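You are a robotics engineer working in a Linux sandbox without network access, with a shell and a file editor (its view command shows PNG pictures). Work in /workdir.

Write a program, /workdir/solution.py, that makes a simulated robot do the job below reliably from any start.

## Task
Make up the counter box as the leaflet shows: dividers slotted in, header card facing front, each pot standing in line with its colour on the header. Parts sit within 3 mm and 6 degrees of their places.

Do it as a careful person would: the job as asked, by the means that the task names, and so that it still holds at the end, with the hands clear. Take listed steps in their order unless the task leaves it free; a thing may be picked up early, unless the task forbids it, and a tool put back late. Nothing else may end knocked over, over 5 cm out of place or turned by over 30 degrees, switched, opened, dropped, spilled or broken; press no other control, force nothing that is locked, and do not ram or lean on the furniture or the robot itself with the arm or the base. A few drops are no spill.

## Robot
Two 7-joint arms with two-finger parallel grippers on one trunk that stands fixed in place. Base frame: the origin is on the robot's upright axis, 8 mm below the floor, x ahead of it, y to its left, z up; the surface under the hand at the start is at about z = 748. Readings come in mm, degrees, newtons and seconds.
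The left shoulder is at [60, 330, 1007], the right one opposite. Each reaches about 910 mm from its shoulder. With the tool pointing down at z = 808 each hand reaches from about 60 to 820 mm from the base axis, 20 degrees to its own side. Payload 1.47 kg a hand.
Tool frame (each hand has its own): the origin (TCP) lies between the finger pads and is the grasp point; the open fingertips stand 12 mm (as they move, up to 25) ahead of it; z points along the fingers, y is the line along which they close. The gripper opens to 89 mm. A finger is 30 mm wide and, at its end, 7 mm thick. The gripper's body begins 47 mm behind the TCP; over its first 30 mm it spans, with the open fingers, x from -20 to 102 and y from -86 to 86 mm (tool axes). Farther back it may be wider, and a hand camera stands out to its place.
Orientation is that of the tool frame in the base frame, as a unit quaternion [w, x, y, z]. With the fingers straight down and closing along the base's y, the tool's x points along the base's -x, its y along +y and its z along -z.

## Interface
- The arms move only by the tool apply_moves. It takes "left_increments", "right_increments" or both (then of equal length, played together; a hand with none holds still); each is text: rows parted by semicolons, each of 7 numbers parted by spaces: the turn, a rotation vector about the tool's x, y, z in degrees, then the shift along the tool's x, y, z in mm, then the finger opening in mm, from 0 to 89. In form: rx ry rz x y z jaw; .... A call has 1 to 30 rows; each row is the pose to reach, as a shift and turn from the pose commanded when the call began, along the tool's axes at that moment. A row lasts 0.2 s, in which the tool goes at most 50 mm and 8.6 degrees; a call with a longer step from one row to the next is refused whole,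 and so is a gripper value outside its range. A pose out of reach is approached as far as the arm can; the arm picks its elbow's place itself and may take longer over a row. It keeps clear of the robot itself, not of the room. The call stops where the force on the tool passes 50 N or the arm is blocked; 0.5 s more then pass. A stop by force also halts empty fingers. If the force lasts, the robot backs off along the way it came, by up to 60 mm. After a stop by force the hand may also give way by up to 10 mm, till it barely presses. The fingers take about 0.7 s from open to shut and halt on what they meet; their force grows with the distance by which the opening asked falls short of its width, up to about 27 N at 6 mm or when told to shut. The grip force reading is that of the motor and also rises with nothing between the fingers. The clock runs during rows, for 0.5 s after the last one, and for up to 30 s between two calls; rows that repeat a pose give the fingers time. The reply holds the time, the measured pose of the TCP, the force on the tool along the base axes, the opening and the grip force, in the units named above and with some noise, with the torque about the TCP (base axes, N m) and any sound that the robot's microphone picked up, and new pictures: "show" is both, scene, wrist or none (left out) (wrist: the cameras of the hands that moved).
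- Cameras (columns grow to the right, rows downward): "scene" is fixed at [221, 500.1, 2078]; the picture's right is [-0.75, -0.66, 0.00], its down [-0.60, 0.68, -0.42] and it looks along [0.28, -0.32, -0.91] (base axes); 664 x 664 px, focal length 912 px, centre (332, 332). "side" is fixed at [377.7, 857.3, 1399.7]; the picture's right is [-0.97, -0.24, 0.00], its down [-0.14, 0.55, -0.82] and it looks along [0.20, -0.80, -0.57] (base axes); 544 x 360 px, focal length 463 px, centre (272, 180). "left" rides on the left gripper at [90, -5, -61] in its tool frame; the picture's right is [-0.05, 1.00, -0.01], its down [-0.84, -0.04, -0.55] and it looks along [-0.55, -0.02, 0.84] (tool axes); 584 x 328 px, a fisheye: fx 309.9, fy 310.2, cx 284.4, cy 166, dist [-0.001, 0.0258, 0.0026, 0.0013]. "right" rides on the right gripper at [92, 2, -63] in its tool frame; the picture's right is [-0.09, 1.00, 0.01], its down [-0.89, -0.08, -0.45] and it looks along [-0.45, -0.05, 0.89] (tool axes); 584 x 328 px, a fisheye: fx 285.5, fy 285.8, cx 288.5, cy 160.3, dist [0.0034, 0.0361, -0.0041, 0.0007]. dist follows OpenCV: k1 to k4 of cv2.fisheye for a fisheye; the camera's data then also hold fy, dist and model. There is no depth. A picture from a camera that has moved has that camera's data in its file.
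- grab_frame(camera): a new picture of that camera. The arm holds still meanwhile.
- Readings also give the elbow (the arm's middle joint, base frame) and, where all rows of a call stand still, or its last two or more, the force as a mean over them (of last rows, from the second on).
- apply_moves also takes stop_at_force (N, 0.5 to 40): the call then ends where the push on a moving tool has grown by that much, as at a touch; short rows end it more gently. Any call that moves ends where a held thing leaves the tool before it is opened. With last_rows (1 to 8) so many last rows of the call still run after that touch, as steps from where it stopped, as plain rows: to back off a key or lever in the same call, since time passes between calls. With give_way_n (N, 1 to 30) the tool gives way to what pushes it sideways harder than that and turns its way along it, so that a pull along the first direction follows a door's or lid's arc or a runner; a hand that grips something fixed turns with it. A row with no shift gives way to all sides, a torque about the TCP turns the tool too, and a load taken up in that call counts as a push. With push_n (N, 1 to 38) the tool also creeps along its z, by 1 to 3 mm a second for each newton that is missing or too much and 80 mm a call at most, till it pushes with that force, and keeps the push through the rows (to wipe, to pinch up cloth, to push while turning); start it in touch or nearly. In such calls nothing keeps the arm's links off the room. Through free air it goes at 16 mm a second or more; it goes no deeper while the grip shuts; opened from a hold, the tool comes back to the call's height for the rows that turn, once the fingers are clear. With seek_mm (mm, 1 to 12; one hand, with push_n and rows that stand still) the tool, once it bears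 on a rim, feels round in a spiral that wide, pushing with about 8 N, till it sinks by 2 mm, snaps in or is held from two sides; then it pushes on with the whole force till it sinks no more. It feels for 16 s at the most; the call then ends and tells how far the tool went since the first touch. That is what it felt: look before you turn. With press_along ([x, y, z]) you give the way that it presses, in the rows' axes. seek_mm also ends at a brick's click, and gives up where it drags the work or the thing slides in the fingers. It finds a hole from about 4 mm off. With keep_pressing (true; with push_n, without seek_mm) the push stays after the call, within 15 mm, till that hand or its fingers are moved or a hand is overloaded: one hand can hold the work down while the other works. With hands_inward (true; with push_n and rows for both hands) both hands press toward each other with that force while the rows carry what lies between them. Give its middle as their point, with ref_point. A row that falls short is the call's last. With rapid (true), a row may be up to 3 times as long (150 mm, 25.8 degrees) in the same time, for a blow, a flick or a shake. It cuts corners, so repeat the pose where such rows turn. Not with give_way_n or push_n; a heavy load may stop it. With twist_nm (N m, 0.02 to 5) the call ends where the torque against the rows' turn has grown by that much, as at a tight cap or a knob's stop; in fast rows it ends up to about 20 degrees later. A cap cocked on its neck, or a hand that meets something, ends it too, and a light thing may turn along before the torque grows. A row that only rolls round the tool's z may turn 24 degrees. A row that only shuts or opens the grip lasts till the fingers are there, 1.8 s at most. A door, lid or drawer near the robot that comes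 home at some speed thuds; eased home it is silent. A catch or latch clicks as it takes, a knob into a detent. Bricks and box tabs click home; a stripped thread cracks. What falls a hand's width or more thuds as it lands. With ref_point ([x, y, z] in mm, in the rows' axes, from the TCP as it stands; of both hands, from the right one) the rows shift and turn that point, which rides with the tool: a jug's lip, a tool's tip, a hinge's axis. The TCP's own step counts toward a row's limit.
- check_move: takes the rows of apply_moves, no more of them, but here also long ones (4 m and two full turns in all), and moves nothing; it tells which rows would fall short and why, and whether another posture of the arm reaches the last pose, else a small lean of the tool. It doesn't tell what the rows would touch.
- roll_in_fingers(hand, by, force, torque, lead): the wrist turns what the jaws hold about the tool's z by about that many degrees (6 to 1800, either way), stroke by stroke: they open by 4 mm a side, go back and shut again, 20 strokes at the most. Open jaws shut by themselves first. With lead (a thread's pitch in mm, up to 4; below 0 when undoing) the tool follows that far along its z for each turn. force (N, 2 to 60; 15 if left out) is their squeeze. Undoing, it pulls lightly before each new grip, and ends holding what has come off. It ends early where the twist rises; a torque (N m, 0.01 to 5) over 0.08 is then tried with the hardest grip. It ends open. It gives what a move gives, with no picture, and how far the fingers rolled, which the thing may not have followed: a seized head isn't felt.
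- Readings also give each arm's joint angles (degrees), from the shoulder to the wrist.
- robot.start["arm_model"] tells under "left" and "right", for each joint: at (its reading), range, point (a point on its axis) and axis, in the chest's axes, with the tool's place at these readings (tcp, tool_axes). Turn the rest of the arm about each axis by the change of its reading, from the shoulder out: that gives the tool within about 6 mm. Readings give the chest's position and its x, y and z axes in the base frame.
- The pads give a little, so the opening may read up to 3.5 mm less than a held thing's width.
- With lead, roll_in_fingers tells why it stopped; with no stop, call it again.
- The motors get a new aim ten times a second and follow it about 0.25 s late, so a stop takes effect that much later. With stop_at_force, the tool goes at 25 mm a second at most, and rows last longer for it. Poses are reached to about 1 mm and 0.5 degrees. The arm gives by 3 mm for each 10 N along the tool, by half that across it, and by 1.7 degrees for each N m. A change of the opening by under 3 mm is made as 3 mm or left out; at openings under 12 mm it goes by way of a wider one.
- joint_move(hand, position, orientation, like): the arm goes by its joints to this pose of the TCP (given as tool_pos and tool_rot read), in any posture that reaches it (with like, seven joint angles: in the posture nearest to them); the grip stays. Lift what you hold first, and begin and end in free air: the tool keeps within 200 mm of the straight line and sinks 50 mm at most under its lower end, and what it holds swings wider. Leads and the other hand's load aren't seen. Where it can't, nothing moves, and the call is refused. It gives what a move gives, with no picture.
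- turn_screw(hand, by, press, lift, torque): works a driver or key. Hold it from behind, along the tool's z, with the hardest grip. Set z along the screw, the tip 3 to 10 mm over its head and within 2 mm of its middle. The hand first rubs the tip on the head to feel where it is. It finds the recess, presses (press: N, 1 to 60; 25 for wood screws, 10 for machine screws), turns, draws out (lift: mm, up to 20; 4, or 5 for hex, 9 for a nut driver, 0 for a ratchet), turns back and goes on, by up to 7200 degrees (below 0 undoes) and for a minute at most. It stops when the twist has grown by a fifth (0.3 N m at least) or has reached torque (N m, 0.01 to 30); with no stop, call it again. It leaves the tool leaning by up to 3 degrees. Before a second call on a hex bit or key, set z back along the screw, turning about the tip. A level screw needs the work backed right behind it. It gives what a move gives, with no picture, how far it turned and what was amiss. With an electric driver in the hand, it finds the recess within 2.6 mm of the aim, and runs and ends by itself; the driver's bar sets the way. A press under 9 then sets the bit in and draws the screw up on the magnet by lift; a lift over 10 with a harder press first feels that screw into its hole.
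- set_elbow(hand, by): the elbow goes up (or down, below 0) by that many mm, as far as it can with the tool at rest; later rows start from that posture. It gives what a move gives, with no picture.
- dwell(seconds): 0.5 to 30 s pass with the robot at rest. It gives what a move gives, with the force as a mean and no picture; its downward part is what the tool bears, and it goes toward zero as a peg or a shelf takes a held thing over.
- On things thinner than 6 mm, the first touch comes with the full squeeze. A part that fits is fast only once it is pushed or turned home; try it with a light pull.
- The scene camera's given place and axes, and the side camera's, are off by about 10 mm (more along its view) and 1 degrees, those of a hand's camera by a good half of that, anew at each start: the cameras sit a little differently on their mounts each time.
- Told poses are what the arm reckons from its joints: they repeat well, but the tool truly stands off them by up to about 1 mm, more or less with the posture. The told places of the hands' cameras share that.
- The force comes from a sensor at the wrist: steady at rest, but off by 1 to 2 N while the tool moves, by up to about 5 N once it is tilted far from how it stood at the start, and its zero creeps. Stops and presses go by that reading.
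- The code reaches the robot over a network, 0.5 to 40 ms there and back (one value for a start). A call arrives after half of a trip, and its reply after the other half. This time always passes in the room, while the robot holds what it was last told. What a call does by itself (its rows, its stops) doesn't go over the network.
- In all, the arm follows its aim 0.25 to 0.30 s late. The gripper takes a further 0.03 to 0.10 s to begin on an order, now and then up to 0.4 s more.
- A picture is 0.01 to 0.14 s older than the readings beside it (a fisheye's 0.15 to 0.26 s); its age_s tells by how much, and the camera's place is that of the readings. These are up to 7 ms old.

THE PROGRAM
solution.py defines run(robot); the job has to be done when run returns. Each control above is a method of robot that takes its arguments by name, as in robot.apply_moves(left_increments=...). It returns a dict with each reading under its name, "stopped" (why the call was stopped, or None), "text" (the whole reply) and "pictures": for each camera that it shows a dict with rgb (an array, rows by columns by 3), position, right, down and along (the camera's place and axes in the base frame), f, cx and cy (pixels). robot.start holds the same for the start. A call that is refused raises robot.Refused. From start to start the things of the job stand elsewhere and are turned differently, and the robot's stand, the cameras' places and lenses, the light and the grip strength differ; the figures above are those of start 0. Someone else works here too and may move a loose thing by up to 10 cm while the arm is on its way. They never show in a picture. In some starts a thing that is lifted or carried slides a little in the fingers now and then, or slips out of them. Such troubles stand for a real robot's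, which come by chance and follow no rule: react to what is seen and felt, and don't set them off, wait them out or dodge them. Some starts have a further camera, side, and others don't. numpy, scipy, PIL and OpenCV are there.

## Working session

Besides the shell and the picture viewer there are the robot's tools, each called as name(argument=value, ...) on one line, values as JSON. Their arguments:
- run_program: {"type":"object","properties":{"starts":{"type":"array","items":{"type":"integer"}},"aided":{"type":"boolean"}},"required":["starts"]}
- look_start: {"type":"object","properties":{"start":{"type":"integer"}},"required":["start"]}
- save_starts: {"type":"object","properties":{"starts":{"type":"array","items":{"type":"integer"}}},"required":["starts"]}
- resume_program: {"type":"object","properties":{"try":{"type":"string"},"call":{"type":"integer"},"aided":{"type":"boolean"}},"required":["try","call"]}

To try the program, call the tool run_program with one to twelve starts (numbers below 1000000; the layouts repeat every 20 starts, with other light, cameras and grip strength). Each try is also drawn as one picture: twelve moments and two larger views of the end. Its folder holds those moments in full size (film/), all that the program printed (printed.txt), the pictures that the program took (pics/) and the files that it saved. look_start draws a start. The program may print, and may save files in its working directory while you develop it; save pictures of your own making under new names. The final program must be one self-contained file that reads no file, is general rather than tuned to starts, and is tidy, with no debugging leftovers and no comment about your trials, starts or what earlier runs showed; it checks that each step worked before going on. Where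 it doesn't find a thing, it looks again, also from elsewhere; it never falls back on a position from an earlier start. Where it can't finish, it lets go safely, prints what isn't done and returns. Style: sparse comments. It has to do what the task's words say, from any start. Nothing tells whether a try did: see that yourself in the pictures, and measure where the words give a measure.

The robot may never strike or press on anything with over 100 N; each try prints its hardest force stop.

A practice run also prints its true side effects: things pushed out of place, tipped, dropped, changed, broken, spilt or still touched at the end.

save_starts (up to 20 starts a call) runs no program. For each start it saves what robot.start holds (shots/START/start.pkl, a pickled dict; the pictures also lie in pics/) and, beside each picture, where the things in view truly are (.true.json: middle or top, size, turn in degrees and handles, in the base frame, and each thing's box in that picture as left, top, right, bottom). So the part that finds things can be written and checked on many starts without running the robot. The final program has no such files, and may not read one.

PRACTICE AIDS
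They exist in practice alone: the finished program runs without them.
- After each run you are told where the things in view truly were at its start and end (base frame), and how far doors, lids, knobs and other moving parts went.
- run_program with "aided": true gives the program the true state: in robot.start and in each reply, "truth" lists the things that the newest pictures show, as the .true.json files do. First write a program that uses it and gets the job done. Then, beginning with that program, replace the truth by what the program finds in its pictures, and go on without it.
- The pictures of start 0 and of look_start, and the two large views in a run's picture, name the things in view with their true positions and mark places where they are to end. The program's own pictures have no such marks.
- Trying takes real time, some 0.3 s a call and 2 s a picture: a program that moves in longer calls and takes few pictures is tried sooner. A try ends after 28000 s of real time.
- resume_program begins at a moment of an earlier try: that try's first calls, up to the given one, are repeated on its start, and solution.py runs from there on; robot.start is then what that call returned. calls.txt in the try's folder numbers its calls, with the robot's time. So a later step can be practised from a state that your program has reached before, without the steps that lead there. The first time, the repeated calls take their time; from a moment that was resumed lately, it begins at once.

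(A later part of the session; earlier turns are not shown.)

```bash
cd /workdir && cat src/p1_base.py src/p6_bench.py src/p7_plan.py
```

```text
"""Make up the counter box: long divider, four short dividers, ten pots, header card."""
import copy
import heapq
import itertools
from contextlib import suppress
from dataclasses import dataclass, replace
from functools import lru_cache

import cv2
import numpy as np
from scipy.optimize import least_squares, linear_sum_assignment
from scipy.spatial.transform import Rotation

EX, EY, EZ = np.eye(3)


class Trouble(Exception):
    """A step that did not work."""


class OutOfReach(Trouble):
    """An arm fell short of its goal."""


# ---------------------------------------------------------------- geometry

def turn(rotvec):
    return Rotation.from_rotvec(rotvec, degrees=True).as_matrix()


def rotvec(R):
    return Rotation.from_matrix(R).as_rotvec(degrees=True)


def unit(v):
    return v / np.maximum(np.linalg.norm(v, axis=-1, keepdims=True), 1e-9)


def heading(v):
    return np.degrees(np.arctan2(v[1], v[0]))


def wrap(angle, period=360.0):
    return (angle + period / 2) % period - period / 2


class Pose:
    def __init__(self, p=(0, 0, 0), R=np.eye(3)):
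        self.p, self.R = np.array(p, float), np.array(R, float)

    def __matmul__(self, other):
        return Pose(self.p + self.R @ other.p, self.R @ other.R)

    def __call__(self, points):
        return np.asarray(points, float) @ self.R.T + self.p

    def inv(self):
        return Pose(-self.R.T @ self.p, self.R.T)

    def shifted(self, d):
        return Pose(self.p + d, self.R)

    def nudged(self, shift, rot=(0, 0, 0)):
        return self @ Pose(shift, turn(rot))

    def towards(self, other, t):
        return Pose(self.p + t * (other.p - self.p), self.R @ turn(t * rotvec(self.R.T @ other.R)))

    def gap(self, other):
        return np.linalg.norm(other.p - self.p), np.linalg.norm(rotvec(self.R.T @ other.R))

    @property
    def yaw(self):
        return heading(self.R[:, 0])

    @property
    def tilt(self):
        return np.degrees(np.arccos(np.clip(self.R[2, 2], -1, 1)))


def flat_pose(x, y, z, yaw):
    return Pose((x, y, z), turn(yaw * EZ))


def tool_rot(yaw, lean=0.0):
    """Fingers down, the camera on the side `yaw`, the tips leaning that way by `lean`."""
    return turn(yaw * EZ) @ turn(-lean * EY) @ np.diag([1.0, -1.0, -1.0])


def tool_yaw(R):
    """The camera's side once the fingers are swung straight down."""
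    return heading(R[:, 0] + R[2, 0] / (1.001 - R[2, 2]) * R[:, 2])


def tip_depth(jaw):
    """How far the fingertips stand ahead of the TCP; the fingers swing on links."""
    return np.sqrt(55.0 ** 2 - (jaw / 2 - 9.0) ** 2) - 30.0


# ---------------------------------------------------------------- the bench

TABLE_GUESS = 745.0
FREE_AIR = 70.0
WORK_DEPTH = 218.0        # the hands keep out of the leaflet's room, this far behind the box
CROSS_REACH = 260.0
WORK_AREA = ((380, 980), (-700, 600))


class Bench:
    """Both arms, what is known to stand on the table, and moves through free air."""

    def __init__(self, robot):
        self.robot = robot
        self.arms = [Arm(robot, name) for name in ("left", "right")]
        self.things = []
        self.box = Thing("box", flat_pose(600, 0, TABLE_GUESS + RIM, 0), BOX)

    def other(self, arm):
        return self.arms[arm is self.arms[0]]

    def table(self, arm=None):
        return (arm.box if arm else self.box.pose).p[2] - RIM

    @property
    def area(self):
        x, y, _ = self.box.pose.p
        return (x - 280, x + 380), (y - 500, y + 500)

    def obstacles(self, *but):
        top = Thing("table", flat_pose(0, 0, self.table(), 0), [block((-2000, 2000), (-2000, 2000), (-100, 0))])
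        backdrop = Thing("backdrop", self.box.pose.nudged((WORK_DEPTH, 0, -RIM), 18 * EY),
                         [block((0, 90), (-420, 35), (0, 330))])
        plate = Thing("plate", self.box.pose, PLATE)
        return [thing for thing in (top, self.box, plate, backdrop, *self.things) if thing not in but]

    def crowding(self, poses, jaw, *but, spare=0.0):
        """Grows as the hand comes near other things at these poses; without bound where it would touch them."""
        room = min(clearance(pose(hand_points(jaw)), self.obstacles(*but), 10) for pose in poses) + spare
        return np.inf if room < 2 else max(0.0, 10 - room) / 4

    def bare_spots(self, thing, radius):
        """Free places on the table in front of the box and beside it."""
        spots = self.box.pose(lattice((-180, 20), (-300, 300), (-RIM, -RIM), step=50))
        things = self.obstacles(thing)[1:]
        return [spot for spot in spots if spot[0] > 420 and clearance(spot + 10 * EZ[None], things, radius) >= radius]

    def look(self, arm):
        return View(self.robot.grab_frame(camera=arm.name)["pictures"][arm.name], arm)

    def route(self, arm, goal, levels):
        """Up, across and down; the wrist never turns through its far stop."""
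        stops = [pose.shifted((level - pose.p[2]) * EZ) for pose, level in zip((arm.aim, goal), levels)]
        yaws = [sum(arm.angles(pose)) for pose in stops]
        if abs(yaws[1] - yaws[0]) > 120:
            stops.insert(1, Pose((stops[0].p + stops[1].p) / 2, tool_rot(np.mean(yaws), 15)))
        path, here = [], arm.aim
        for stop in (*stops, goal):
            far, turned = here.gap(stop)
            count = int(np.ceil(max(far / 20, turned / 7.5) - 1e-6))
            path += [here.towards(stop, k / count) for k in range(1, count + 1)]
            here = stop
        margin = min(10.0, arm.slack(goal), arm.slack(arm.aim))
        return [arm.within_reach(pose, margin) for pose in path] or [goal]

    def way(self, arm, goal, jaw):
        """The lowest way on which hand and load pass everything, and a pot wherever it may stand."""
        points = hand_points(round(arm.gap if jaw is None else max(jaw, arm.gap)))
        if arm.load:
            points = np.vstack([points, arm.hold(skin(arm.load.blocks, 10))])
        things = [*self.obstacles(arm.load), self.other(arm).hand]
        needed = min(14.0, *(clearance(pose(points), things) for pose in (arm.aim, goal))) - 1
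        low = [pose.p[2] + max(0.0, self.table() + FREE_AIR - pose(points)[:, 2].min()) for pose in (arm.aim, goal)]
        ways = []
        for levels in (low, *([max(low) + rise] * 2 for rise in (0, 12, 25, 50, 80, 120))):
            path = self.route(arm, goal, levels)
            ways.append((min(clearance(pose(points), things) for pose in path), path))
            if ways[-1][0] >= needed:
                break
        print('      tight way',arm.name,needed,[round(w[0],1) for w in ways]) if ways[-1][0]<needed else None  #DEV
        return max(ways, key=lambda way: way[0])[1]

    def travel(self, arm, goal, jaw=None, rest=2):
        stopped = arm.glide(self.way(arm, goal, jaw), jaw, rest)
        if stopped:
            mishap = OutOfReach if "out of reach" in stopped or "robot's body" in stopped else Trouble
            raise mishap(f"the {arm.name} arm was stopped on its way: {stopped}")

    def relocate(self, arm, goal, jaw=None):
        """Takes the hand to the goal from high up, which also sets the arm's posture right."""
        def raised(pose):
            return arm.within_reach(pose.shifted(max(0.0, self.table() + (280 if arm.load else 200) - pose.p[2]) * EZ))

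        arm.aside = False
        if arm.aim.gap(raised(arm.aim))[0] > 5:
            with suppress(OutOfReach):
                self.travel(arm, raised(arm.aim), rest=0)
        arm.swing(raised(goal))
        self.travel(arm, goal, jaw)

    def reach_out(self, arm, goal, jaw):
        if arm.aside or arm.awkward:
            self.relocate(arm, goal, jaw)
        else:
            self.travel(arm, goal, jaw)

    def park(self, arm):
        if arm.aside != "parked":
            self.relocate(arm, Pose((400, arm.side * 620, self.table() + 240), tool_rot(arm.side * 30, 0)))
            arm.aside = "parked"

    def wing(self, arm):
        return Pose((450, arm.side * 380, self.table() + 240), tool_rot(arm.side * 20))

    def withdraw(self, arm):
        """Parks an arm that is near the other hand's load, which a swing would not mind."""
        if arm.aside != "parked":
            self.travel(arm, self.wing(arm), rest=0)
            self.park(arm)

    def grasp(self, arm, thing, tool, width, askew=0.0):
        """Goes on from a pose that is ready for it, and backs off again if that fails."""
        goal, jaw = thing.pose @ tool, arm.jaw
        near = goal.nudged(-22 * EZ)
        arm.move(near, step=15, angle=4)
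        short = arm.feel(goal.nudged(-7 * EZ), 6, 5)
        short = short + 7 if short else arm.feel(goal, 4, 2)
        say(arm,f'   grasp short {short:.1f}') if short else None  #DEV
        if short:
            arm.move(arm.pose.nudged((tip_depth(jaw) - tip_depth(width) - 0.2) * EZ))
        allowed = 6 if thing.blocks is POT else 8.5
        if short > allowed or not arm.grip(thing, thing.pose.inv() @ arm.aim, width, askew):
            say(arm,'   missed')  #DEV
            arm.set_jaw(jaw)
            arm.move(near)
            raise Trouble(f"the fingers missed the {thing.name}")

    def set_down(self, arm, place, start, jaw):
        """Lowers the load from `start` above the place until it bears, and lets go."""
        def tool(height):
            return place.shifted(height * EZ) @ arm.hold.inv()

        arm.feel(tool(start), 6, 5)
        arm.settle(tool(start))
        if arm.feel(tool(4), 5, 5) > 4:
            arm.move(tool(start), step=10)
            raise Trouble(f"the {arm.load.name} met something on its way down")
        arm.feel(tool(-8), 4, 1.5)
        say(arm,f'   lowered {(arm.pose@arm.hold).p[2]-place.p[2]:.1f}')  #DEV
        arm.release(place, jaw)

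    def put_away(self, arm):
        """Lowers the load over a free place until it bears, and lets go there."""
        points = (arm.pose @ arm.hold)(skin(arm.load.blocks, 10))
        foot = np.r_[points.mean(0)[:2], points[:, 2].min()]
        spot = min(self.bare_spots(arm.load, 55) or [foot], key=lambda spot: np.linalg.norm(spot - foot))
        self.travel(arm, arm.within_reach(arm.aim.shifted(spot - foot + FREE_AIR * EZ), 40))
        arm.feel(arm.aim.shifted((self.table() - spot[2] - FREE_AIR - 8) * EZ), 4, 5)
        arm.release(arm.pose @ arm.hold, arm.width + 14)

    def view_from(self, arm, target, yaw, tilt, distance):
        """Looks at the target: more slantwise, more from the shoulder's side and from farther off as need be."""
        for _ in range(50):
            pose = arm.eye_pose(target, yaw, tilt, distance)
            if arm.wrist(pose)[2] < self.table() + 200 or arm.slack(pose) < 25 and tilt > 35:
                distance += 12
            elif arm.slack(pose) < 25:
                yaw, tilt = yaw + 0.15 * wrap(arm.bearing(target) - yaw), tilt + 3
            elif arm.cramped(pose):
                tilt -= 3
            else:
                break
        with suppress(OutOfReach):
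            self.relocate(arm, arm.within_reach(pose), OPEN)
        return self.look(arm)

    def box_in(self, view):
        """The box's pose as this picture has it, or as the arm knew it."""
        known = view.arm.box
        lock = lock_box(view, known, others=[*self.things, self.other(view.arm).hand])
        print('      lock',view.arm.name,lock and (len(lock.points),(known.inv()@lock.box).p,rotvec((known.inv()@lock.box).R)))  #DEV
        if lock is None or np.any(np.array(known.gap(lock.box)) > (4, 1.5)):
            return known
        x = least_squares(lambda x: np.r_[lock.misfit(known.nudged(x[:3], x[3:]), view.camera), x[:3], x[3:] / 0.2],
                          np.zeros(6)).x
        return known.nudged(x[:3], x[3:])

    def spot_box(self, views):
        pose, score = top_search(views, ROUGH_BOX, np.arange(-40, 41, 4), TABLE_GUESS + RIM, WORK_AREA)
        if score > 0.65:
            self.box.pose = pose
        return score > 0.65

    def find_box(self):
        by_name = {arm.name: arm for arm in self.arms}
        views = [View(picture, by_name.get(name)) for name, picture in self.robot.start["pictures"].items()]
        for arm in self.arms:
            arm.centre_wrist()
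        for arm in self.arms:
            if self.spot_box(views):
                return
            self.park(self.other(arm))
            views.append(self.view_from(arm, np.array([600, arm.side * 150, TABLE_GUESS]), 0, 10, 420))
        if not self.spot_box(views[-2:]):
            raise Trouble("the box was not found")

    def calibrate(self, arm):
        """Finds the box exactly, and with it how the arm's camera sits; gives the pictures."""
        self.park(self.other(arm))
        views, locks, guess = [], [], self.box.pose
        for attempt, (turned, tilt, distance) in enumerate(
                ((0, 5, 280), (-55, 10, 230), (0, -18, 210), (55, 10, 230), (0, 25, 240), (-25, 0, 250), (25, 0, 250))):
            if attempt > 4 and len(locks) > 3:
                break
            views.append(self.view_from(arm, guess.p, 0.6 * arm.bearing(guess.p) + turned, tilt, distance))
            yaws = guess.yaw + np.arange(-10, 11) / (10 if locks else 1)
            guess, _ = top_search(views[-1:], BOX_LAYERS, yaws, guess.p[2], around(guess.p, 24 if locks else 60))
            lock = lock_box(views[-1], guess, (14, 7, 3, 2, 1.5))
            if lock and len(lock.points) > 60:
                locks.append(lock)
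                guess = flat_pose(*lock.box.p, lock.box.yaw)
        if len(locks) < 3:
            self.spot_box(views)
            raise Trouble(f"the {arm.name} camera did not make out the box")
        arm.box, arm.mount = calibrate(locks)
        print('calibrated',arm.name,len(locks),arm.box.p,round(arm.box.yaw,2),arm.mount)  #DEV
        self.box.pose, arm.board = arm.box, board_shade(views, arm.box)
        return views

    def views_round(self, arm, target, distance=240, slantwise=False):
        """Pictures of one place from three sides."""
        self.park(self.other(arm))
        sides = ((-35, 42), (0, 35), (35, 42)) if slantwise else ((-60, 28), (0, 0), (60, 28))
        return [self.view_from(arm, target, 0.6 * arm.bearing(target) + turned, tilt, distance)
                for turned, tilt in sides]

    def overview(self, arm, shift=0.0):
        """Pictures of the arm's side of the table."""
        self.park(self.other(arm))
        views = []
        for x, y, tilt in ((170, 130, 20), (100, 330, 10), (-90, 240, 0)):
            target = self.box.pose((x + shift / 2, arm.side * (y + shift), -20))
            views.append(self.view_from(arm, target, 0.4 * arm.bearing(target), tilt, 350))
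        return views


# ---------------------------------------------------------------- grips

POT_JAW, POT_LOOSE, POT_WIDE = 50, 44, 58
HOVER, POKE_GAP = 50.0, 8.0
EASY_GRIP, WRISTS_APART = 6.5, 200.0
HALF_IN = 26.0            # a card this far above its seat stands by itself


def tipped(point, angle):
    """A turn about the x axis through `point`."""
    return Pose(point) @ Pose(R=turn(angle * EX)) @ Pose(-np.asarray(point, float))
< truncated lines 357-448 >
...R=turn(180 * EY)), half), *ends):
        places = [-reach, *lattice((19 - reach, reach - 19), step=19)[:, 0], reach]
        for x, depth, side, lean, skew in itertools.product(places, (19, 12), (0, 180), range(-30, 46, 15), skews):
            tool = edge @ tipped(-depth / 2 * EZ, skew) @ pinch_tool(x, depth, side, lean)
            doubt = abs(skew) / 12 + (19 - depth) / 5 + abs(lean - 10) / 40 + 4 * (abs(x) == reach)
            grips.append((cost + doubt, tool, skew, 16 + abs(skew) // 3, 3))
        for x, (skew, depth), side, lean, face in () if kind is not HEADER else itertools.product(
                places[1:-1], ((45, 14), (45, 9), (60, 10)), (0, 180), (-20, 0, 20), (-1, 1)):
            width = (3 + depth * np.sin(np.radians(skew))) / np.cos(np.radians(skew))
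            tool = tipped(0 * EZ, face * skew) @ pinch_tool(x, depth, side, lean).shifted(face * (2 - width / 2) * EY)
            grips.append((cost + skew / 6 - depth / 4 + abs(lean) / 8, edge @ tool, skew, round(width) + 12, 3))
    for x, depth, side, lean, skew, face in () if kind is HEADER else itertools.product(
            lattice((10 - half, half - 10), step=15)[:, 0], (9, 4), (0, 180), (0, 10, 20, 30), skews, (-90, 90)):
        tool = Pose(kind.middle, turn((face + skew) * EX)) @ pinch_tool(x, depth + abs(skew) / 3, side, lean)
        doubt = 3 + abs(skew) / 8 + (9 - depth) / 5 + lean / 12
        if not lean or abs(tool((-15, 0, tip_depth(kind.height)))[0]) < half - 8:
            grips += [(doubt + (50 - jaw) / 5, tool, skew, jaw, kind.height) for jaw in (50, 44)]
    return [(cost + abs(abs(tool(25 * EZ)[0]) - 30) / (kind.length / 5), tool, *rest) for cost, tool, *rest in grips]


def plan_pickup(bench, card, pose, missed=()):
    """Cost and grip for picking up a card that lies in this pose; the tips may come down on what it lies on."""
    grips = [grip for grip in loose_grips(card.kind) if pose.R[2] @ grip[1].R[:, 2] < -0.45]
    hands = [(pose @ tool).nudged(-(2 if width == 3 else 6) * EZ) for _, tool, _, _, width in grips]
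    tips = [hand(np.vstack([corners(b) for b in finger_blocks(grip[3])[::4]])) for hand, grip in zip(hands, grips)]
    free = distances(np.reshape(tips, (-1, 16, 3)), bench.obstacles(card), 3).min(1) > 1
    options = [(grips[k][0] + arm.strain(hands[k], hands[k].nudged(-40 * EZ)), (arm, hands[k], *grips[k][1:]))
               for k in np.flatnonzero(free) for arm in bench.arms]

    def crowding(choice):
        hand, jaw = choice[1], choice[4]
        if bench.crowding([hand], jaw, card, spare=1) == np.inf:
            return np.inf
        again = sum(max(choice[2].gap(tool)) < 14 for tool in missed)
        return 3 * again + bench.crowding([hand.nudged(-back * EZ) for back in (7, 22, 40)], jaw, card, spare=1)

    cost, choice = cheapest(options, crowding)
    return cost, choice and (choice[0], *choice[2:])


def plan_poke(bench, card, shift):
    """Cost, arm and pose of the shut fingers from which they push the card by `shift`."""
    way, middle = unit(shift), card.kind.middle
    edges = card.pose([0 * EZ, 2 * middle, *(middle + s * card.kind.length / 2 * EX for s in (-1, 1))])
    edge, points, options = edges[np.argmin(edges @ way)], card.pose(skin(card.blocks, 4)), []
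    for arm, yaw, lean, aside in itertools.product(bench.arms, range(-120, 121, 15), (0, 15, 30), (0, -11, 11)):
        R = tool_rot(yaw, lean)
        tips = lattice((-15, 15), (-7, 7), [tip_depth(0)] * 2, step=30) @ R.T
        lowest = tips[tips[:, 2] < tips[:, 2].min() + 1].mean(0)
        place = edge + aside * np.cross(EZ, way) - (POKE_GAP + np.max((tips - lowest) @ way)) * way
        tool = Pose(np.r_[place[:2], max(bench.table(), edge[2] - 10)] - lowest, R)
        reach = block((-13, 13), (-5, 5), (0, tip_depth(0) - 1))
        if clearance(points, [Thing("tips", tool.shifted(2 * POKE_GAP * way), [reach])], 1) < 0:
            options.append((arm.strain(tool, tool.shifted(shift)) + lean / 30 + abs(aside) / 8, (arm, tool, shift)))
    return cheapest(options, lambda choice: bench.crowding(
        [choice[1].shifted(t * shift + 4 * EZ) for t in (0, 0.5, 1)], 0, card, spare=1))


def plan_push(bench, card):
    """Arm, pose of the shut fingers, and a push after which the card can be picked up; None if there is none."""
    points, things = card.pose(skin(card.blocks, 8)), bench.obstacles(card)[1:]
    least, options = min(2.0, clearance(points, things)) - 3, []
    for way, far in itertools.product(circle(4) @ turn(card.pose.yaw * EZ).T, (20, 40, 60, 90)):
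        if all(clearance(points + gone * way, things) > least for gone in range(10, far + 1, 10)):
            cost, choice = plan_poke(bench, card, far * way)
            options.append((cost + far / 25, choice))
    return cheapest(options, lambda choice: plan_pickup(bench, card, card.pose.shifted(choice[2]))[0])[1]


def slides(bench, card):
    """Cost and shifts of the ways along which a flat card can slide over the table."""
    points, things = card.pose(skin(card.blocks, 8)), bench.obstacles(card)[1:]
    least, axes = min(2.0, clearance(points, things)) - 3, 7 * turn(card.pose.yaw * EZ).T[:2]
    queue, visited, ways = [(0.0, [(0, 0)])], set(), []
    while queue:
        cost, way = heapq.heappop(queue)
        if way[-1] in visited or len(way) > 22:
            continue
        visited.add(way[-1])
        (i, j), room = way[-1], clearance(points + way[-1] @ axes, things, 15)
        if room > least:
            if len(way) > 2 and i % 2 == j % 2 == 0:
                ways.append((cost + (15 - room) / 5, way @ axes))
            for di, dj in itertools.product((-1, 0, 1), repeat=2):
                heapq.heappush(queue, (cost + np.hypot(di, dj) * max(0.2, 0.7 - room / 4), way + [(i + di, j + dj)]))
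    return sorted(ways, key=lambda way: way[0])[:60]


def plan_drag(bench, card):
    """Arm, pose of the shut fingers on a flat card, and shifts to where it is easy to pick up; or None."""
    tools = []
    for arm, along, turned, lean in itertools.product(bench.arms, (0, -20, 20), range(0, 360, 45), (0, 15, 30)):
        R = tool_rot(card.pose.yaw + turned, lean)
        tip = R @ (-15 * bool(lean), 0, tip_depth(0))
        tool = Pose(card.pose(card.kind.middle + along * EX) + 1.5 * EZ - tip, R)
        cost = arm.strain(tool) + lean / 15 + abs(along) / 15
        if cost < np.inf:
            tools.append((cost + bench.crowding([tool], 0, card, spare=2), (arm, tool)))

    def fingers(way):
        def cost(choice):
            poses = [choice[1].shifted(shift) for shift in way]
            return choice[0].strain(*poses) + bench.crowding(poses, 0, card, spare=2)

        return cheapest(sorted(tools, key=lambda option: option[0])[:12], cost)[1]

    _, way = cheapest(slides(bench, card), lambda way:
                      plan_pickup(bench, card, card.pose.shifted(way[-1]))[0] - 3 if fingers(way) else np.inf)
    return None if way is None else (*fingers(way), way)


def in_air(arm, tool):
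    """The cost of a pose between the two arms: the fingers had best point down or inwards."""
    z = tool.R[:, 2]
    return np.inf if z[2] > 0.15 else arm.strain(tool) + 1.5 * (1 + z[2]) + 6 * max(0.0, arm.side * z[1] + 0.2)


def wrists_apart(arm, tool, other_tool):
    apart = tool(-WRIST_BACK * EZ) - other_tool(-WRIST_BACK * EZ)
    return arm.side * apart[1] > 120 and np.linalg.norm(apart) > WRISTS_APART


def closeness(held, width, tools):
    """The cost of putting a second hand on a card with each of the tools, beside the hand at `held`."""
    points = np.array([[tool.shifted(up * EZ)(hand_points(24)) for up in (0, 35)] for tool in tools])
    room = distances(points, [Thing("hand", held, BODY + finger_blocks(width))], 35).min((1, 2))
    apart = np.linalg.norm([tool(-WRIST_BACK * EZ) - held(-WRIST_BACK * EZ) for tool in tools], axis=1)
    lever = np.abs([tool(tip_depth(3) * EZ)[0] for tool in tools])
    return np.where((room > 6) & (apart > WRISTS_APART), (35 - room) / 8 + lever / 60, np.inf)


@lru_cache(maxsize=None)
def edge_grips(kind):
    """The tools for a card's top edge, and the cost of passing the card from each to each."""
    offsets = (-42, -32, -23, 23, 32, 42) if kind is SHORT else np.linspace(-112, 112, 9)
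    tools = [card_tool(kind, *grip) for grip in itertools.product(offsets, (0, 180), range(-30, 31, 15))]
    return tools, np.array([closeness(tool, 3, tools) for tool in tools])


def top_grips(bench, giver, seat):
    """Cost and tool of the grips that are open to the other hand, with the passes that must follow."""
    card, (tools, passing) = giver.load, edge_grips(giver.load.kind)
    costs = np.array([[min(plan_seat(bench, arm, card, seat, tool, lift)[0] + lift / 9 for lift in (0, HALF_IN))
                       for tool in tools] for arm in (bench.other(giver), giver)])
    for _ in range(3):
        costs = np.minimum(costs, 5 + (passing + costs[::-1, None]).min(-1))
    costs = costs[0] + closeness(giver.hold.inv(), giver.gap, tools)
    return [(cost, tool) for cost, tool in zip(costs, tools) if cost < np.inf]


def plan_taking(taker, giving, pose, grips):
    """Cost and tool for taking over a card at `pose` from the hand at `giving`."""
    def strain(tool):
        return in_air(taker, pose @ tool) if wrists_apart(taker, pose @ tool, giving) else np.inf

    return cheapest(grips, strain)


def plan_show(bench, giver, grips):
    """Where the giver holds its card up to the other hand, for a look and for one of these grips."""
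    spot, tool, options = np.array([480, 0, bench.table() + 190]), giver.hold.inv(), []
    for yaw, roll, pitch in itertools.product(range(0, 360, 30), range(-90, 91, 30), range(-60, 61, 30)):
        pose = Pose(spot, turn(yaw * EZ) @ turn(roll * EX) @ turn(pitch * EY)).nudged(-giver.load.kind.middle)
        low = pose(corners(giver.load.kind.block))[:, 2].min()
        pose = pose.shifted(max(0.0, bench.table() + 110 - low) * EZ)
        options.append((in_air(giver, pose @ tool) + 1.5 * abs(pose.R[0, 1]) + abs(pitch) / 60, pose))
    taker = bench.other(giver)
    _, pose = cheapest(options, lambda pose: plan_taking(taker, pose @ tool, pose, grips)[0] if grips else 0)
    if pose is None:
        raise Trouble(f"the {giver.load.name} cannot be passed to the other hand")
    print('   show plan',giver.name,'z',(pose@tool).R[:,2],'yaw',round(tool_yaw((pose@tool).R)),'card up',pose.R[:,2],len(grips))  #DEV
    return pose @ tool


def pot_tool(lean):
    """The fingers stay on the lid, above the walls of a cell."""
    R = tool_rot(0, lean)
    depth = 14 - 15 * np.sin(np.radians(lean))
    return Pose((POT_HEIGHT - depth) * EZ - tip_depth(2 * POT_RADIUS) * R[:, 2], R)


def best_turn(bench, arm, pot, place, tool, jaw):
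    """Cost and pose of the best way round to have the hand on a pot that stands at `place`."""
    def crowding(pose):
        over_rim = clearance((pose @ tool)(hand_points(jaw)), [bench.box], 5)
        eye = (pose @ tool)(arm.lens.p - 35 * EZ)
        unseen = hidden_from(eye, pose(15 * circle(6) + POT_HEIGHT * EZ), bench.obstacles(pot))
        cost = bench.crowding([pose @ tool], jaw, pot, bench.box)
        if cost == np.inf and jaw == POT_LOOSE:
            cost = 10 + 8 * bench.crowding([pose @ tool], jaw, pot, bench.box, spare=3)
        return cost + (np.inf if over_rim < 0 else (5 - over_rim) / 4) + 5 * unseen.mean()

    poses = [flat_pose(*place, bench.box.pose.yaw + yaw) for yaw in range(-135, 136, 15)]
    return cheapest([(arm.strain(pose @ tool, (pose @ tool).shifted(65 * EZ)) + abs(pose.yaw) / 200, pose)
                     for pose in poses], crowding)


def plan_pot(bench, arm, pot, place, jaw):
    """Cost and grip for taking a standing pot and setting it down at `place` with this arm."""
    def both_ends(tool):
        taking = best_turn(bench, arm, pot, pot.pose.p, tool, jaw)[0]
        return taking if taking == np.inf else taking + best_turn(bench, arm, pot, place, tool, POT_LOOSE)[0]

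    return cheapest([(abs(lean - 9) / 12, pot_tool(lean)) for lean in range(5, 31, 5)], both_ends)


def plan_rest(bench, arm, pot, tool):
    """Cost and pose for setting a pot on the table: standing if the grip allows, else with its lid to the robot."""
    slant = np.degrees(np.arctan2(tool.R[2, 0], -tool.R[2, 2]))
    leans, options = [(0, slant)] if abs(slant) < 64 else [], []
    if abs(slant) > 40:
        leans.append((6, np.clip(slant - 90 * np.sign(slant), -35, 50)))
    for (cost, lean), yaw, spot in itertools.product(leans, range(-120, 121, 30), bench.bare_spots(pot, 55)):
        R = tool_rot(yaw, lean) @ tool.R.T
        upright = abs(R[2, 2])
        middle = spot + (POT_HEIGHT / 2 * upright + POT_RADIUS * np.sqrt(max(0, 1 - upright ** 2))) * EZ
        pose = Pose(middle - POT_HEIGHT / 2 * R[:, 2], R)
        cost += bool(cost) * (abs(heading(-R[:, 2])) / 40 + 8 * upright)
        across = max(0.0, 100 - arm.side * arm.wrist(pose @ tool)[1])
        options.append((cost + across / 80 + abs(spot[1]) / 250 + np.linalg.norm(spot - pot.pose.p) / 400, pose))
    return cheapest(options, lambda pose: arm.strain(pose @ tool) + bench.crowding([pose @ tool], POT_WIDE, pot)
                    if arm.strain(pose @ tool) < np.inf else np.inf)


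def plan_rescue(bench, pot):
    """Arm, grip and opening for picking up a pot in whatever pose; None if there is no way."""
    options, rests = [], {}
    for arm, spin, slant in itertools.product(bench.arms, range(0, 360, 15), range(-165, 166, 15)):
        R = tool_rot(spin, slant)
        down = -(pot.pose.R @ R)[2, 2]
        strain = arm.strain(pot.pose @ Pose(35 * EZ - 19 * R[:, 2], R)) if down > 0.55 else np.inf
        for along, depth, jaw in itertools.product((8, 18, 30, 42, 51), (9, 5, 1), (POT_WIDE, POT_LOOSE + 2)):
            if strain < np.inf:
                cost = (strain + 2 * (1 - down) + abs(along - 33) / 15 + (9 - depth) / 4 + (POT_WIDE - jaw) / 8
                        + 6 * (abs(slant) > 64))
                options.append((cost, (arm, Pose(along * EZ + (depth - tip_depth(37)) * R[:, 2], R), jaw, slant)))

    def extra(choice):
        arm, tool, jaw, slant = choice
        poses = [(pot.pose @ tool).nudged(-back * EZ) for back in (0, 20, 45)]
        cost = bench.crowding(poses[:1], jaw, pot, spare=1.5)
        if cost == np.inf or bench.crowding(poses[1:], jaw, pot, spare=1.5) + arm.strain(*poses) == np.inf:
            return np.inf
        if (arm, slant) not in rests:
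            rests[arm, slant] = plan_rest(bench, arm, pot, tool)[0] - 6 * (abs(slant) > 64)
        return cost + rests[arm, slant]

    cost, choice = cheapest(options, extra)
    if choice: print('   rescue plan',pot.name,pot.pose(29*EZ).round(),'axis',pot.pose.R[:,2],choice[0].name,round(cost,1),'slant',choice[3],'jaw',choice[2],'tips',choice[1](24*EZ).round(),'z',(pot.pose@choice[1]).R[:,2],'rest',round(rests[choice[0],choice[3]],1))  #DEV
    return choice and choice[:3]
```

```bash
cd /workdir && cat src/p8_cards.py; cat ed.py build.py rep.sh; cat tmp/wrap_plain.py; cat tmp/wrap_x1.py; cat tmp/x1.json
```

```text
# ---------------------------------------------------------------- dividers and header

class Rack:
    """The cards of one kind: finds them in their rack and draws them out."""

    def __init__(self, bench, kind):
        self.bench, self.kind = bench, kind
        self.base = Thing("rack", None, rack_bars(kind))
        self.waiting = {slot: Thing(kind.name, None, [kind.block], kind) for slot in kind.slots}
        self.fresh, self.misses = False, 0

    @property
    def parts(self):
        return [self.base, *self.waiting.values()]

    def others(self):
        return [thing for thing in (self.bench.box, *self.bench.things) if thing not in self.parts]

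    def stand(self, pose):
        if self.base.pose is None:
            self.bench.things += self.parts
        self.base.pose = pose
        for slot, card in self.waiting.items():
            card.pose = pose.nudged(slot * EY)

    def find(self, views):
        """Searches the whole table, or round the place where the rack last stood."""
        last = self.base.pose
        if last:
            yaws, area = last.yaw + np.arange(-45, 46, 3), around(last.p, 130)
        else:
            yaws, area = np.arange(30, 151, 3) if self.kind is HEADER else np.arange(0, 180, 3), self.bench.area
        pose = find_rack(views, self.kind, list(self.waiting), yaws, self.bench.table(), area, self.others())
        if pose:
            self.stand(pose)
        return pose is not None

    def adjust(self, views):
        """Follows a rack that has been nudged."""
        edges, blocks = rack_model(self.kind, self.waiting)
        pose, sharpness = edge_search(views, self.base.pose, edges, blocks, (12, 12, 0, 0, 0, 6), self.others())
        if sharpness > 0.35:
            self.stand(pose)

    def sight(self, arm):
        """A fresh look at the rack from some way off, and from elsewhere if need be."""
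        target, views = self.base.pose(self.kind.height / 2 * EZ), []
        for turned, distance in ((0, 300), (-30, 360), (30, 360)):
            views.append(self.bench.view_from(arm, target, 0.4 * arm.bearing(target) + turned, 28, distance))
            if self.find(views):
                return
        raise Trouble(f"the {self.kind.name} was not found in its rack")

    def next_card(self):
        return min(self.waiting.items(), key=lambda item: np.linalg.norm(item[1].pose.p - self.bench.box.pose.p))

    def take(self, seat):
        bench, (slot, card) = self.bench, self.next_card()
        self.misses += 1
        arm = plan_card(bench, card, seat).arm
        if not self.fresh:
            bench.park(bench.other(arm))
            self.sight(arm)
        self.fresh = False
        grip = plan_card(bench, card, seat)
        arm = grip.arm
        if not bench.other(arm).aside:
            bench.park(bench.other(arm))
        bench.reach_out(arm, grip.poses(card.pose)[0], grip.jaw)
        view = bench.look(arm)
        edges, blocks = rack_model(self.kind, self.waiting)
        level = self.base.pose.shifted((bench.table(arm) + RACK_FLOOR - self.base.pose.p[2]) * EZ)
        spans = (7 if self.kind is SHORT else 0, 6, 0, 0, 0, 3)
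        pose, sharpness = edge_search([view], level, edges, blocks, spans, self.others())
        print('      hover',round(sharpness,2),(level.inv()@pose).p,round((level.inv()@pose).yaw,1))  #DEV
        if sharpness < 0.3:
            raise Trouble(f"the {self.kind.name} is not where it was")
        self.stand(pose)
        ready, round_it, held, drawn = grip.poses(card.pose)
        arm.move(ready.towards(round_it, 0.4))
        if arm.feel(round_it, 6, 5) > 3:
            arm.move(ready)
            raise Trouble(f"the fingers met something at the {self.kind.name}")
        if grip.tip:
            arm.move(held, step=5, angle=2.5, rest=1)
        if not arm.grip(card, grip.tool, 3):
            arm.set_jaw(grip.jaw)
            arm.move(drawn)
            raise Trouble(f"the fingers missed the {self.kind.name}")
        self.misses = 0
        arm.move(drawn, step=5)
        say(arm,'   drawn')  #DEV
        del self.waiting[slot]
        self.fresh = True


class Fitting:
    """Brings one card into one seat, from its rack or from wherever it has fallen."""

    def __init__(self, bench, racks, pots, kind, seat):
        self.bench, self.racks, self.pots, self.kind, self.seat = bench, racks, pots, kind, seat
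        self.card, self.known_hold, self.missed = None, False, []

    @property
    def holder(self):
        return next((arm for arm in self.bench.arms if self.card and arm.load is self.card), None)

    def run(self):
        rack = self.racks[self.kind]
        if self.card is None or self.card in rack.waiting.values():
            slot, self.card = rack.next_card()
            if rack.misses < 2:
                rack.take(self.seat)
                self.known_hold = True
            else:
                del rack.waiting[slot]
                rack.misses = 0
        if not self.holder and self.recover():
            return
        for _ in range(6):
            if self.known_hold and self.way_in():
                return self.slot_in(self.holder)
            self.regrip(self.holder)
        raise Trouble(f"no hand has the {self.kind.name} by its top edge")

    def way_in(self):
        arm = self.holder
        return plan_seat(self.bench, arm, self.card, self.seat, arm.hold.inv(), HALF_IN)[1]

    def post(self, arm, goal):
        """Puts the idle hand where it sees the box and the card above it, clear of the card's way there."""
        bench, helper, target = self.bench, self.bench.other(arm), self.bench.box.pose(45 * EZ)
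        way = [arm.aim, *bench.route(arm, goal, (arm.aim.p[2], goal.p[2]))[::-3]]
        passing = [replace(thing, pose=pose @ hold)
                   for pose in way for thing, hold in ((arm.hand, Pose()), (arm.load, arm.hold))]
        liked = 110 if self.kind is SHORT else 135
        options = []
        for distance, tilt, yaw in itertools.product((290, 340, 390, 440), (68, 60), range(95, 146, 10)):
            pose = helper.eye_pose(target, bench.box.pose.yaw + helper.side * yaw, -tilt, distance)
            there = helper.aim.gap(pose)[0] < 3
            options.append((distance / 50 + abs(yaw - liked) / 15 - tilt / 10 - 2.5 * there, there, pose))
        for _, there, pose in sorted(options, key=lambda option: option[0]):
            points = pose(hand_points(OPEN))
            if (helper.slack(pose) > 15 and clearance(points, bench.obstacles()) > 20
                    and clearance(points, passing, 70) > 55):
                if not there:
                    bench.relocate(helper, pose, OPEN)
                helper.aside = "watching"
                return
        raise Trouble("the idle hand has no place to watch from")

    def watch(self, arm, box):
        """A picture from the idle hand, the step from the frame of `arm` to its own, and what may hide the card."""
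        view = self.bench.look(self.bench.other(arm))
        across = self.bench.box_in(view) @ box.inv()
        others = self.bench.obstacles(self.card, *(rack.base for rack in self.racks.values()))
        return view, across, [replace(thing, pose=across @ thing.pose) for thing in (arm.hand, *others)]

    def measure(self, arm, box):
        """Takes note of how the card has slid in the fingers; tells whether it was seen."""
        view, across, others = self.watch(arm, box)
        match, guess = CardMatch([view], self.kind, others), across @ self.card.pose
        pose, likeness = match.in_fingers(guess, arm.pinch, 1)
        if likeness < LIKE_CARD:
            pose, likeness = match.in_fingers(guess, arm.pinch, 2.5)
        if likeness > LIKE_CARD / 2 and (self.kind is not SHORT or max(pose.gap(guess)) > 2):
            arm.hold = (across @ arm.pose).inv() @ pose
        return likeness > LIKE_CARD / 2

    def slot_in(self, arm):
        bench, card, box, seat = self.bench, self.card, arm.box, self.way_in()
        for x, y in ((0, 0), (-1.2, 0), (0, 1.2), (0, -1.2), (1.5, 0), (-2.5, 0), (0, 2.4), (0, -2.4)):
            def tool(height):
                return box.nudged((x - (self.kind is SHORT), y, height)) @ seat @ arm.hold.inv()

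            self.post(arm, tool(DEPTH + HOVER))
            bench.travel(arm, tool(DEPTH + HOVER))
            card.pose, self.known_hold = arm.pose @ arm.hold, False
            box = bench.box_in(bench.look(arm))
            if not self.measure(arm, box) and (x or y) or not self.way_in():
                raise Trouble(f"the {card.name} has slid too far in the fingers")
            arm.move(tool(DEPTH + 5), step=12, angle=3)
            arm.settle(tool(DEPTH + 5))
            arm.feel_along((tool(DEPTH - 8), 5, 2), (tool(5), 9, 5), (tool(-4), 9, 2))
            height = (box.inv() @ arm.pose @ arm.hold).p[2] + DEPTH
            say(arm,f'   inserted 0 {height:.1f}')  #DEV
            if height < 4 or height < HALF_IN and bench.crowding([tool(0)], 3, card) == np.inf:
                break
            arm.move(tool(DEPTH + HOVER), step=10)
        else:
            raise Trouble(f"the {card.name} would not go into its slot")
        arm.set_jaw(14)
        card.pose, arm.load = box @ seat, None
        arm.move(arm.within_reach(arm.aim.shifted(60 * EZ)), step=15, rest=2)
        view, across, others = self.watch(arm, box)
        home = across @ card.pose
        pose, sharpness = edge_search([view], home, card_edges(self.kind, 4), card.blocks, (0, 0, 6, 0, 3, 0), others)
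        off = home.inv() @ pose
        print('      seated',round(sharpness,2),off.p,round(off.tilt,1))  #DEV
        if max(height, off.p[2] + abs(off.R[2, 0]) * self.kind.length / 3) > 2.5 or sharpness < 0.25:
            self.press_home()

    def press_home(self):
        """Presses on the card's top edge with shut fingers, and feels that it is down."""
        bench, kind = self.bench, self.kind
        for x in (0,) if kind is SHORT else (-PITCH, PITCH):
            tools = [(arm, arm.box @ self.seat @ pinch_tool(x, 0, side, lean).shifted(kind.height * EZ), lean)
                     for arm in bench.arms for side in (0, 180) for lean in range(0, 41, 5)]
            _, (arm, tool) = cheapest([(min(arm.strain(tool), 99) + lean / 15 + 3 * bool(arm.aside), (arm, tool))
                                       for arm, tool, lean in tools], lambda _: 0)
            if not bench.other(arm).aside:
                bench.park(bench.other(arm))
            bench.reach_out(arm, tool.shifted((HALF_IN + 8) * EZ), 0)
            arm.feel_along((tool.shifted(4 * EZ), 14, 4), (tool.shifted(-6 * EZ), 10, 2))
            height = arm.pose.p[2] - tool.p[2]
            say(arm,f'   pressed {height:.1f}')  #DEV
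            arm.move(tool.shifted(50 * EZ), step=15)
            if height > 3.5:
                raise Trouble(f"the {kind.name} does not go right down")

    def locate(self):
        """Finds the loose card in pictures from both hands; gives the pictures."""
        bench, card, views = self.bench, self.card, []
        for distance, least in ((200 + self.kind.length / 3, LIKE_CARD), (360, LIKE_CARD / 7)):
            target = np.r_[card.pose(self.kind.middle)[:2], bench.table() + 25]
            arms = [arm for arm in bench.arms if arm.side * target[1] > -CROSS_REACH]
            for arm in sorted(arms, key=lambda arm: bool(arm.aside)):
                views += bench.views_round(arm, target, distance)
            if len(arms) == 1:
                views += bench.views_round(arms[0], target, distance, slantwise=True)
            for rack in self.racks.values():
                rack.adjust(views[::2])
            pose = CardMatch(views, self.kind, bench.obstacles(card)).search(card.pose, bench.table(), least)
            if pose:
                card.pose = pose
                print('   rescue: card at',pose(self.kind.middle).round(),round(pose.yaw),round(pose.tilt))  #DEV
                return views
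        raise Trouble(f"the {card.name} was not found again")

    def lay_flat(self, table):
        """A card that is seen all but flat on the table lies flat on it."""
        pose, middle = self.card.pose, self.kind.middle
        if pose(corners(self.kind.block))[:, 2].max() < table + 7.5:
            R = turn(np.degrees(np.cross(pose.R[:, 1], EZ)) * np.sign(pose.R[2, 1])) @ pose.R
            self.card.pose = Pose(np.r_[pose(middle)[:2], table + 1.5], R).nudged(-middle)

    def recover(self):
        """Picks the loose card up; tells whether it has turned out to sit in its seat instead."""
        bench, card = self.bench, self.card
        self.known_hold = self.racks[self.kind].fresh = False
        for attempt in range(4):
            views = self.locate()
            seats = [bench.box.pose @ self.seat @ flip for flip in self.kind.flips]
            if any(np.all(np.array(card.pose.gap(seat)) < (6, 4)) for seat in seats):
                self.press_home()
                card.pose = seats[0]
                return True
            self.lay_flat(bench.table())
            cost, plan = plan_pickup(bench, card, card.pose, self.missed)
            print('   pickup cost',cost)  #DEV
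            if cost + len(self.missed) > EASY_GRIP + 3 * attempt and self.drag():
                continue
            if plan:
                print('   rescue plan',plan[0].name,'tips',plan[1](24*EZ).round(),'z',(card.pose@plan[1]).R[:,2],plan[2:])  #DEV
                self.pick_up(views, *plan)
                return False
            if not self.push() and not self.pots.make_room(card):
                raise Trouble(f"no hand can get at the {card.name}")
        raise Trouble(f"the {card.name} cannot be picked up where it lies")

    def pick_up(self, views, arm, tool, skew, jaw, width):
        bench, card = self.bench, self.card
        bench.park(bench.other(arm))
        bench.relocate(arm, (card.pose @ tool).nudged(-45 * EZ), jaw)
        views = [view for view in views if view.arm is arm] + [bench.look(arm)] * 2
        was=card.pose  #DEV
        card.pose, _ = CardMatch(views, self.kind, bench.obstacles(card)).polish(card.pose, np.repeat([1, 0], 3))
        self.lay_flat(bench.table(arm))
        print('      hover',card.pose.p-was.p)  #DEV
        self.missed.append(tool)
        bench.grasp(arm, card, tool, width, abs(skew) / 3)
        say(arm,'   gripped')  #DEV
        arm.square_up()
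        low = arm.aim
        for _ in range(5):                    # a card that is gripped askew comes into line as it rises
            before = arm.gap
            arm.feel(arm.within_reach(arm.aim.shifted(45 * EZ)), 15, 5)
            say(arm,'   lifted')  #DEV
            if not width + 1 < arm.gap < before - 0.8:
                break
        if arm.gap > width + 2.5:
            arm.feel(low, 5, 3)
            arm.release(card.pose, jaw)
            raise Trouble(f"the fingers had more than the {card.name}")
        self.missed.clear()

    def drag(self):
        """Slides a card that lies on the table out into the open, under the fingertips; False if there is no way."""
        bench, card = self.bench, self.card
        plan = card.pose(corners(self.kind.block))[:, 2].max() < bench.table() + 12 and plan_drag(bench, card)
        if not plan:
            return False
        arm, tool, way = plan
        print('   rescue drag',arm.name,tool.p,tool.R[:,2],way[-1],len(way))  #DEV
        bench.park(bench.other(arm))
        bench.relocate(arm, tool.shifted(40 * EZ), 0)
        arm.feel_along((tool.shifted(6 * EZ), 6, 5), (tool.shifted(-6 * EZ), 4, 1.5))
        start = arm.aim
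        arm.move(*(start.shifted(shift - 2 * EZ) for shift in way), step=5)
        say(arm,'   dragged')  #DEV
        card.pose = card.pose.shifted(way[-1])
        arm.move(arm.within_reach(arm.aim.shifted(50 * EZ)), step=15)
        return True

    def push(self):
        """Pushes the card to where the fingers can get round it; False if there is no way."""
        plan = plan_push(self.bench, self.card)
        if plan is None:
            return False
        arm, tool, shift = plan
        print('   rescue push',arm.name,tool.p,shift)  #DEV
        self.bench.park(self.bench.other(arm))
        self.bench.relocate(arm, tool.shifted(40 * EZ), 0)
        if arm.feel(tool, 4, 3):
            arm.move(arm.pose.shifted(1.2 * EZ))
        start = arm.aim
        arm.feel(start.shifted(shift + POKE_GAP * unit(shift)), 8, 5)
        say(arm,'   pushed')  #DEV
        self.card.pose = self.card.pose.shifted(shift)
        arm.move(arm.aim.towards(start, 0.2), arm.within_reach(arm.aim.shifted(50 * EZ)), step=15)
        return True

    def inspect(self, giver):
        """The pose of the held card as the other hand sees it, from three sides."""
        bench, card, eye = self.bench, self.card, self.bench.other(giver)
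        card.pose = giver.pose @ giver.hold
        middle, points = card.pose(self.kind.middle), card.pose(face_rows(self.kind)[:, :3])
        options, views = [], []
        for yaw, tilt, farther in itertools.product(range(-120, 121, 20), range(-70, 31, 20), (0, 50)):
            pose = eye.eye_pose(middle, yaw, tilt, 170 + self.kind.length / 3 + farther)
            camera = pose @ eye.lens
            options.append((in_air(eye, pose) + 5 * (1 - abs(camera.R[:, 2] @ card.pose.R[:, 1])) + farther / 40
                            + 8 * hidden_from(camera.p, points, [giver.hand]).mean(), pose))

        def crowding(pose):
            if any((pose @ eye.lens).R[:, 2] @ view.camera.R[:, 2] > 0.85 for view in views):
                return np.inf
            near = clearance(pose(hand_points(OPEN)), [giver.hand, *bench.obstacles()], 40) < 35
            if near or not wrists_apart(eye, pose, giver.pose):
                return np.inf
            return 0.0 if eye.reaches(bench.way(eye, pose, OPEN) + [bench.wing(eye)]) else np.inf

        for _ in range(3):
            _, pose = cheapest(options, crowding)
            if pose:
                eye.aside = False
                bench.travel(eye, pose, OPEN)
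                views.append(bench.look(eye))
        if len(views) < 2:
            raise Trouble(f"the other hand cannot get a look at the {card.name}")
        match = CardMatch(views, self.kind, [giver.hand, *bench.obstacles(card)])
        pose, likeness = match.in_fingers(card.pose, giver.pinch, 2.5, (3, 3, 2, 4 + giver.width / 5, 1.5, 3))
        if likeness < LIKE_CARD / 2:
            raise Trouble(f"the {card.name} is not seen in the hand")
        card.pose = match.right_way_round(pose, card.pose)
        giver.hold = giver.pose.inv() @ card.pose
        giver.square_up()

    def regrip(self, giver):
        """Shows the card to the other hand, which takes it by the top edge unless it is already held there."""
        bench, card, taker = self.bench, self.card, self.bench.other(giver)
        bench.park(taker)
        bench.travel(giver, plan_show(bench, giver, [] if self.way_in() else top_grips(bench, giver, self.seat)))
        say(giver,'   showing')  #DEV
        self.inspect(giver)
        self.known_hold = True
        tool = not self.way_in() and plan_taking(taker, giver.pose, card.pose, top_grips(bench, giver, self.seat))[1]
        if tool:
            ready = (card.pose @ tool).nudged(-40 * EZ)
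            if not taker.reaches(bench.way(taker, ready, 24) + [card.pose @ tool]):
                print('   rescue: taker withdraws first')  #DEV
                bench.withdraw(taker)
            bench.travel(taker, ready, 24)
            bench.grasp(taker, card, tool, 3, 2)
            say(taker,'   taken over')  #DEV
            giver.release(card.pose, giver.width + 16, 60)
        arm = self.holder
        bench.withdraw(bench.other(arm))
        if self.way_in():
            bench.travel(arm, arm.box.nudged((DEPTH + HOVER) * EZ) @ self.way_in() @ arm.hold.inv())
def sub(f,a,b):
    p='/workdir/src/'+f+'.py'; s=open(p).read(); assert s.count(a)==1,(f,s.count(a),a); open(p,'w').write(s.replace(a,b))
def between(f,a,b,new):
    p='/workdir/src/'+f+'.py'; s=open(p).read(); i=s.index(a); j=s.index(b,i+1) if b else len(s); open(p,'w').write(s[:i]+new+s[j:])
import glob,sys
t=''.join(l for f in sorted(glob.glob('/workdir/src/p*.py')) for l in open(f) if not l.rstrip().endswith('#DEV'))
out=sys.argv[1] if len(sys.argv)>1 else '/workdir/solution.py'
open(out,'w').write(t); compile(t,out,'exec'); print(out,t.count('\n'),'lines; long:',sum(len(l)>120 for l in t.split('\n')))
#!/bin/bash
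for d in runs/$1_start*; do echo "== $d  inserts: $(grep inserted $d/out.txt | awk '{printf "%s ",$3}')"; grep "TRUE\|##\|tight\|refus\|TROUBLE\|TEST\|Error\|rescue\|press" $d/out.txt | grep -v "[0-9]  {.stops so far" | uniq | cut -c1-${2:-120} | sed 's/^ *//;s/; the commanded.*//;s/stopped in //;s/ bolt pot//;s/apply_moves //'; done
import sys
sys.path.insert(0,'/workdir')
def run(robot):
    import devrun
    devrun.dev(robot,devrun.exp.run)
import sys
sys.path.insert(0,'/workdir')
def run(robot):
    import devrun,x1
    devrun.dev(robot,x1.main)
{"plan": {"pot": [1,3,5,8,10], "far": 0.5, "push": 0}, "skip": []}
```

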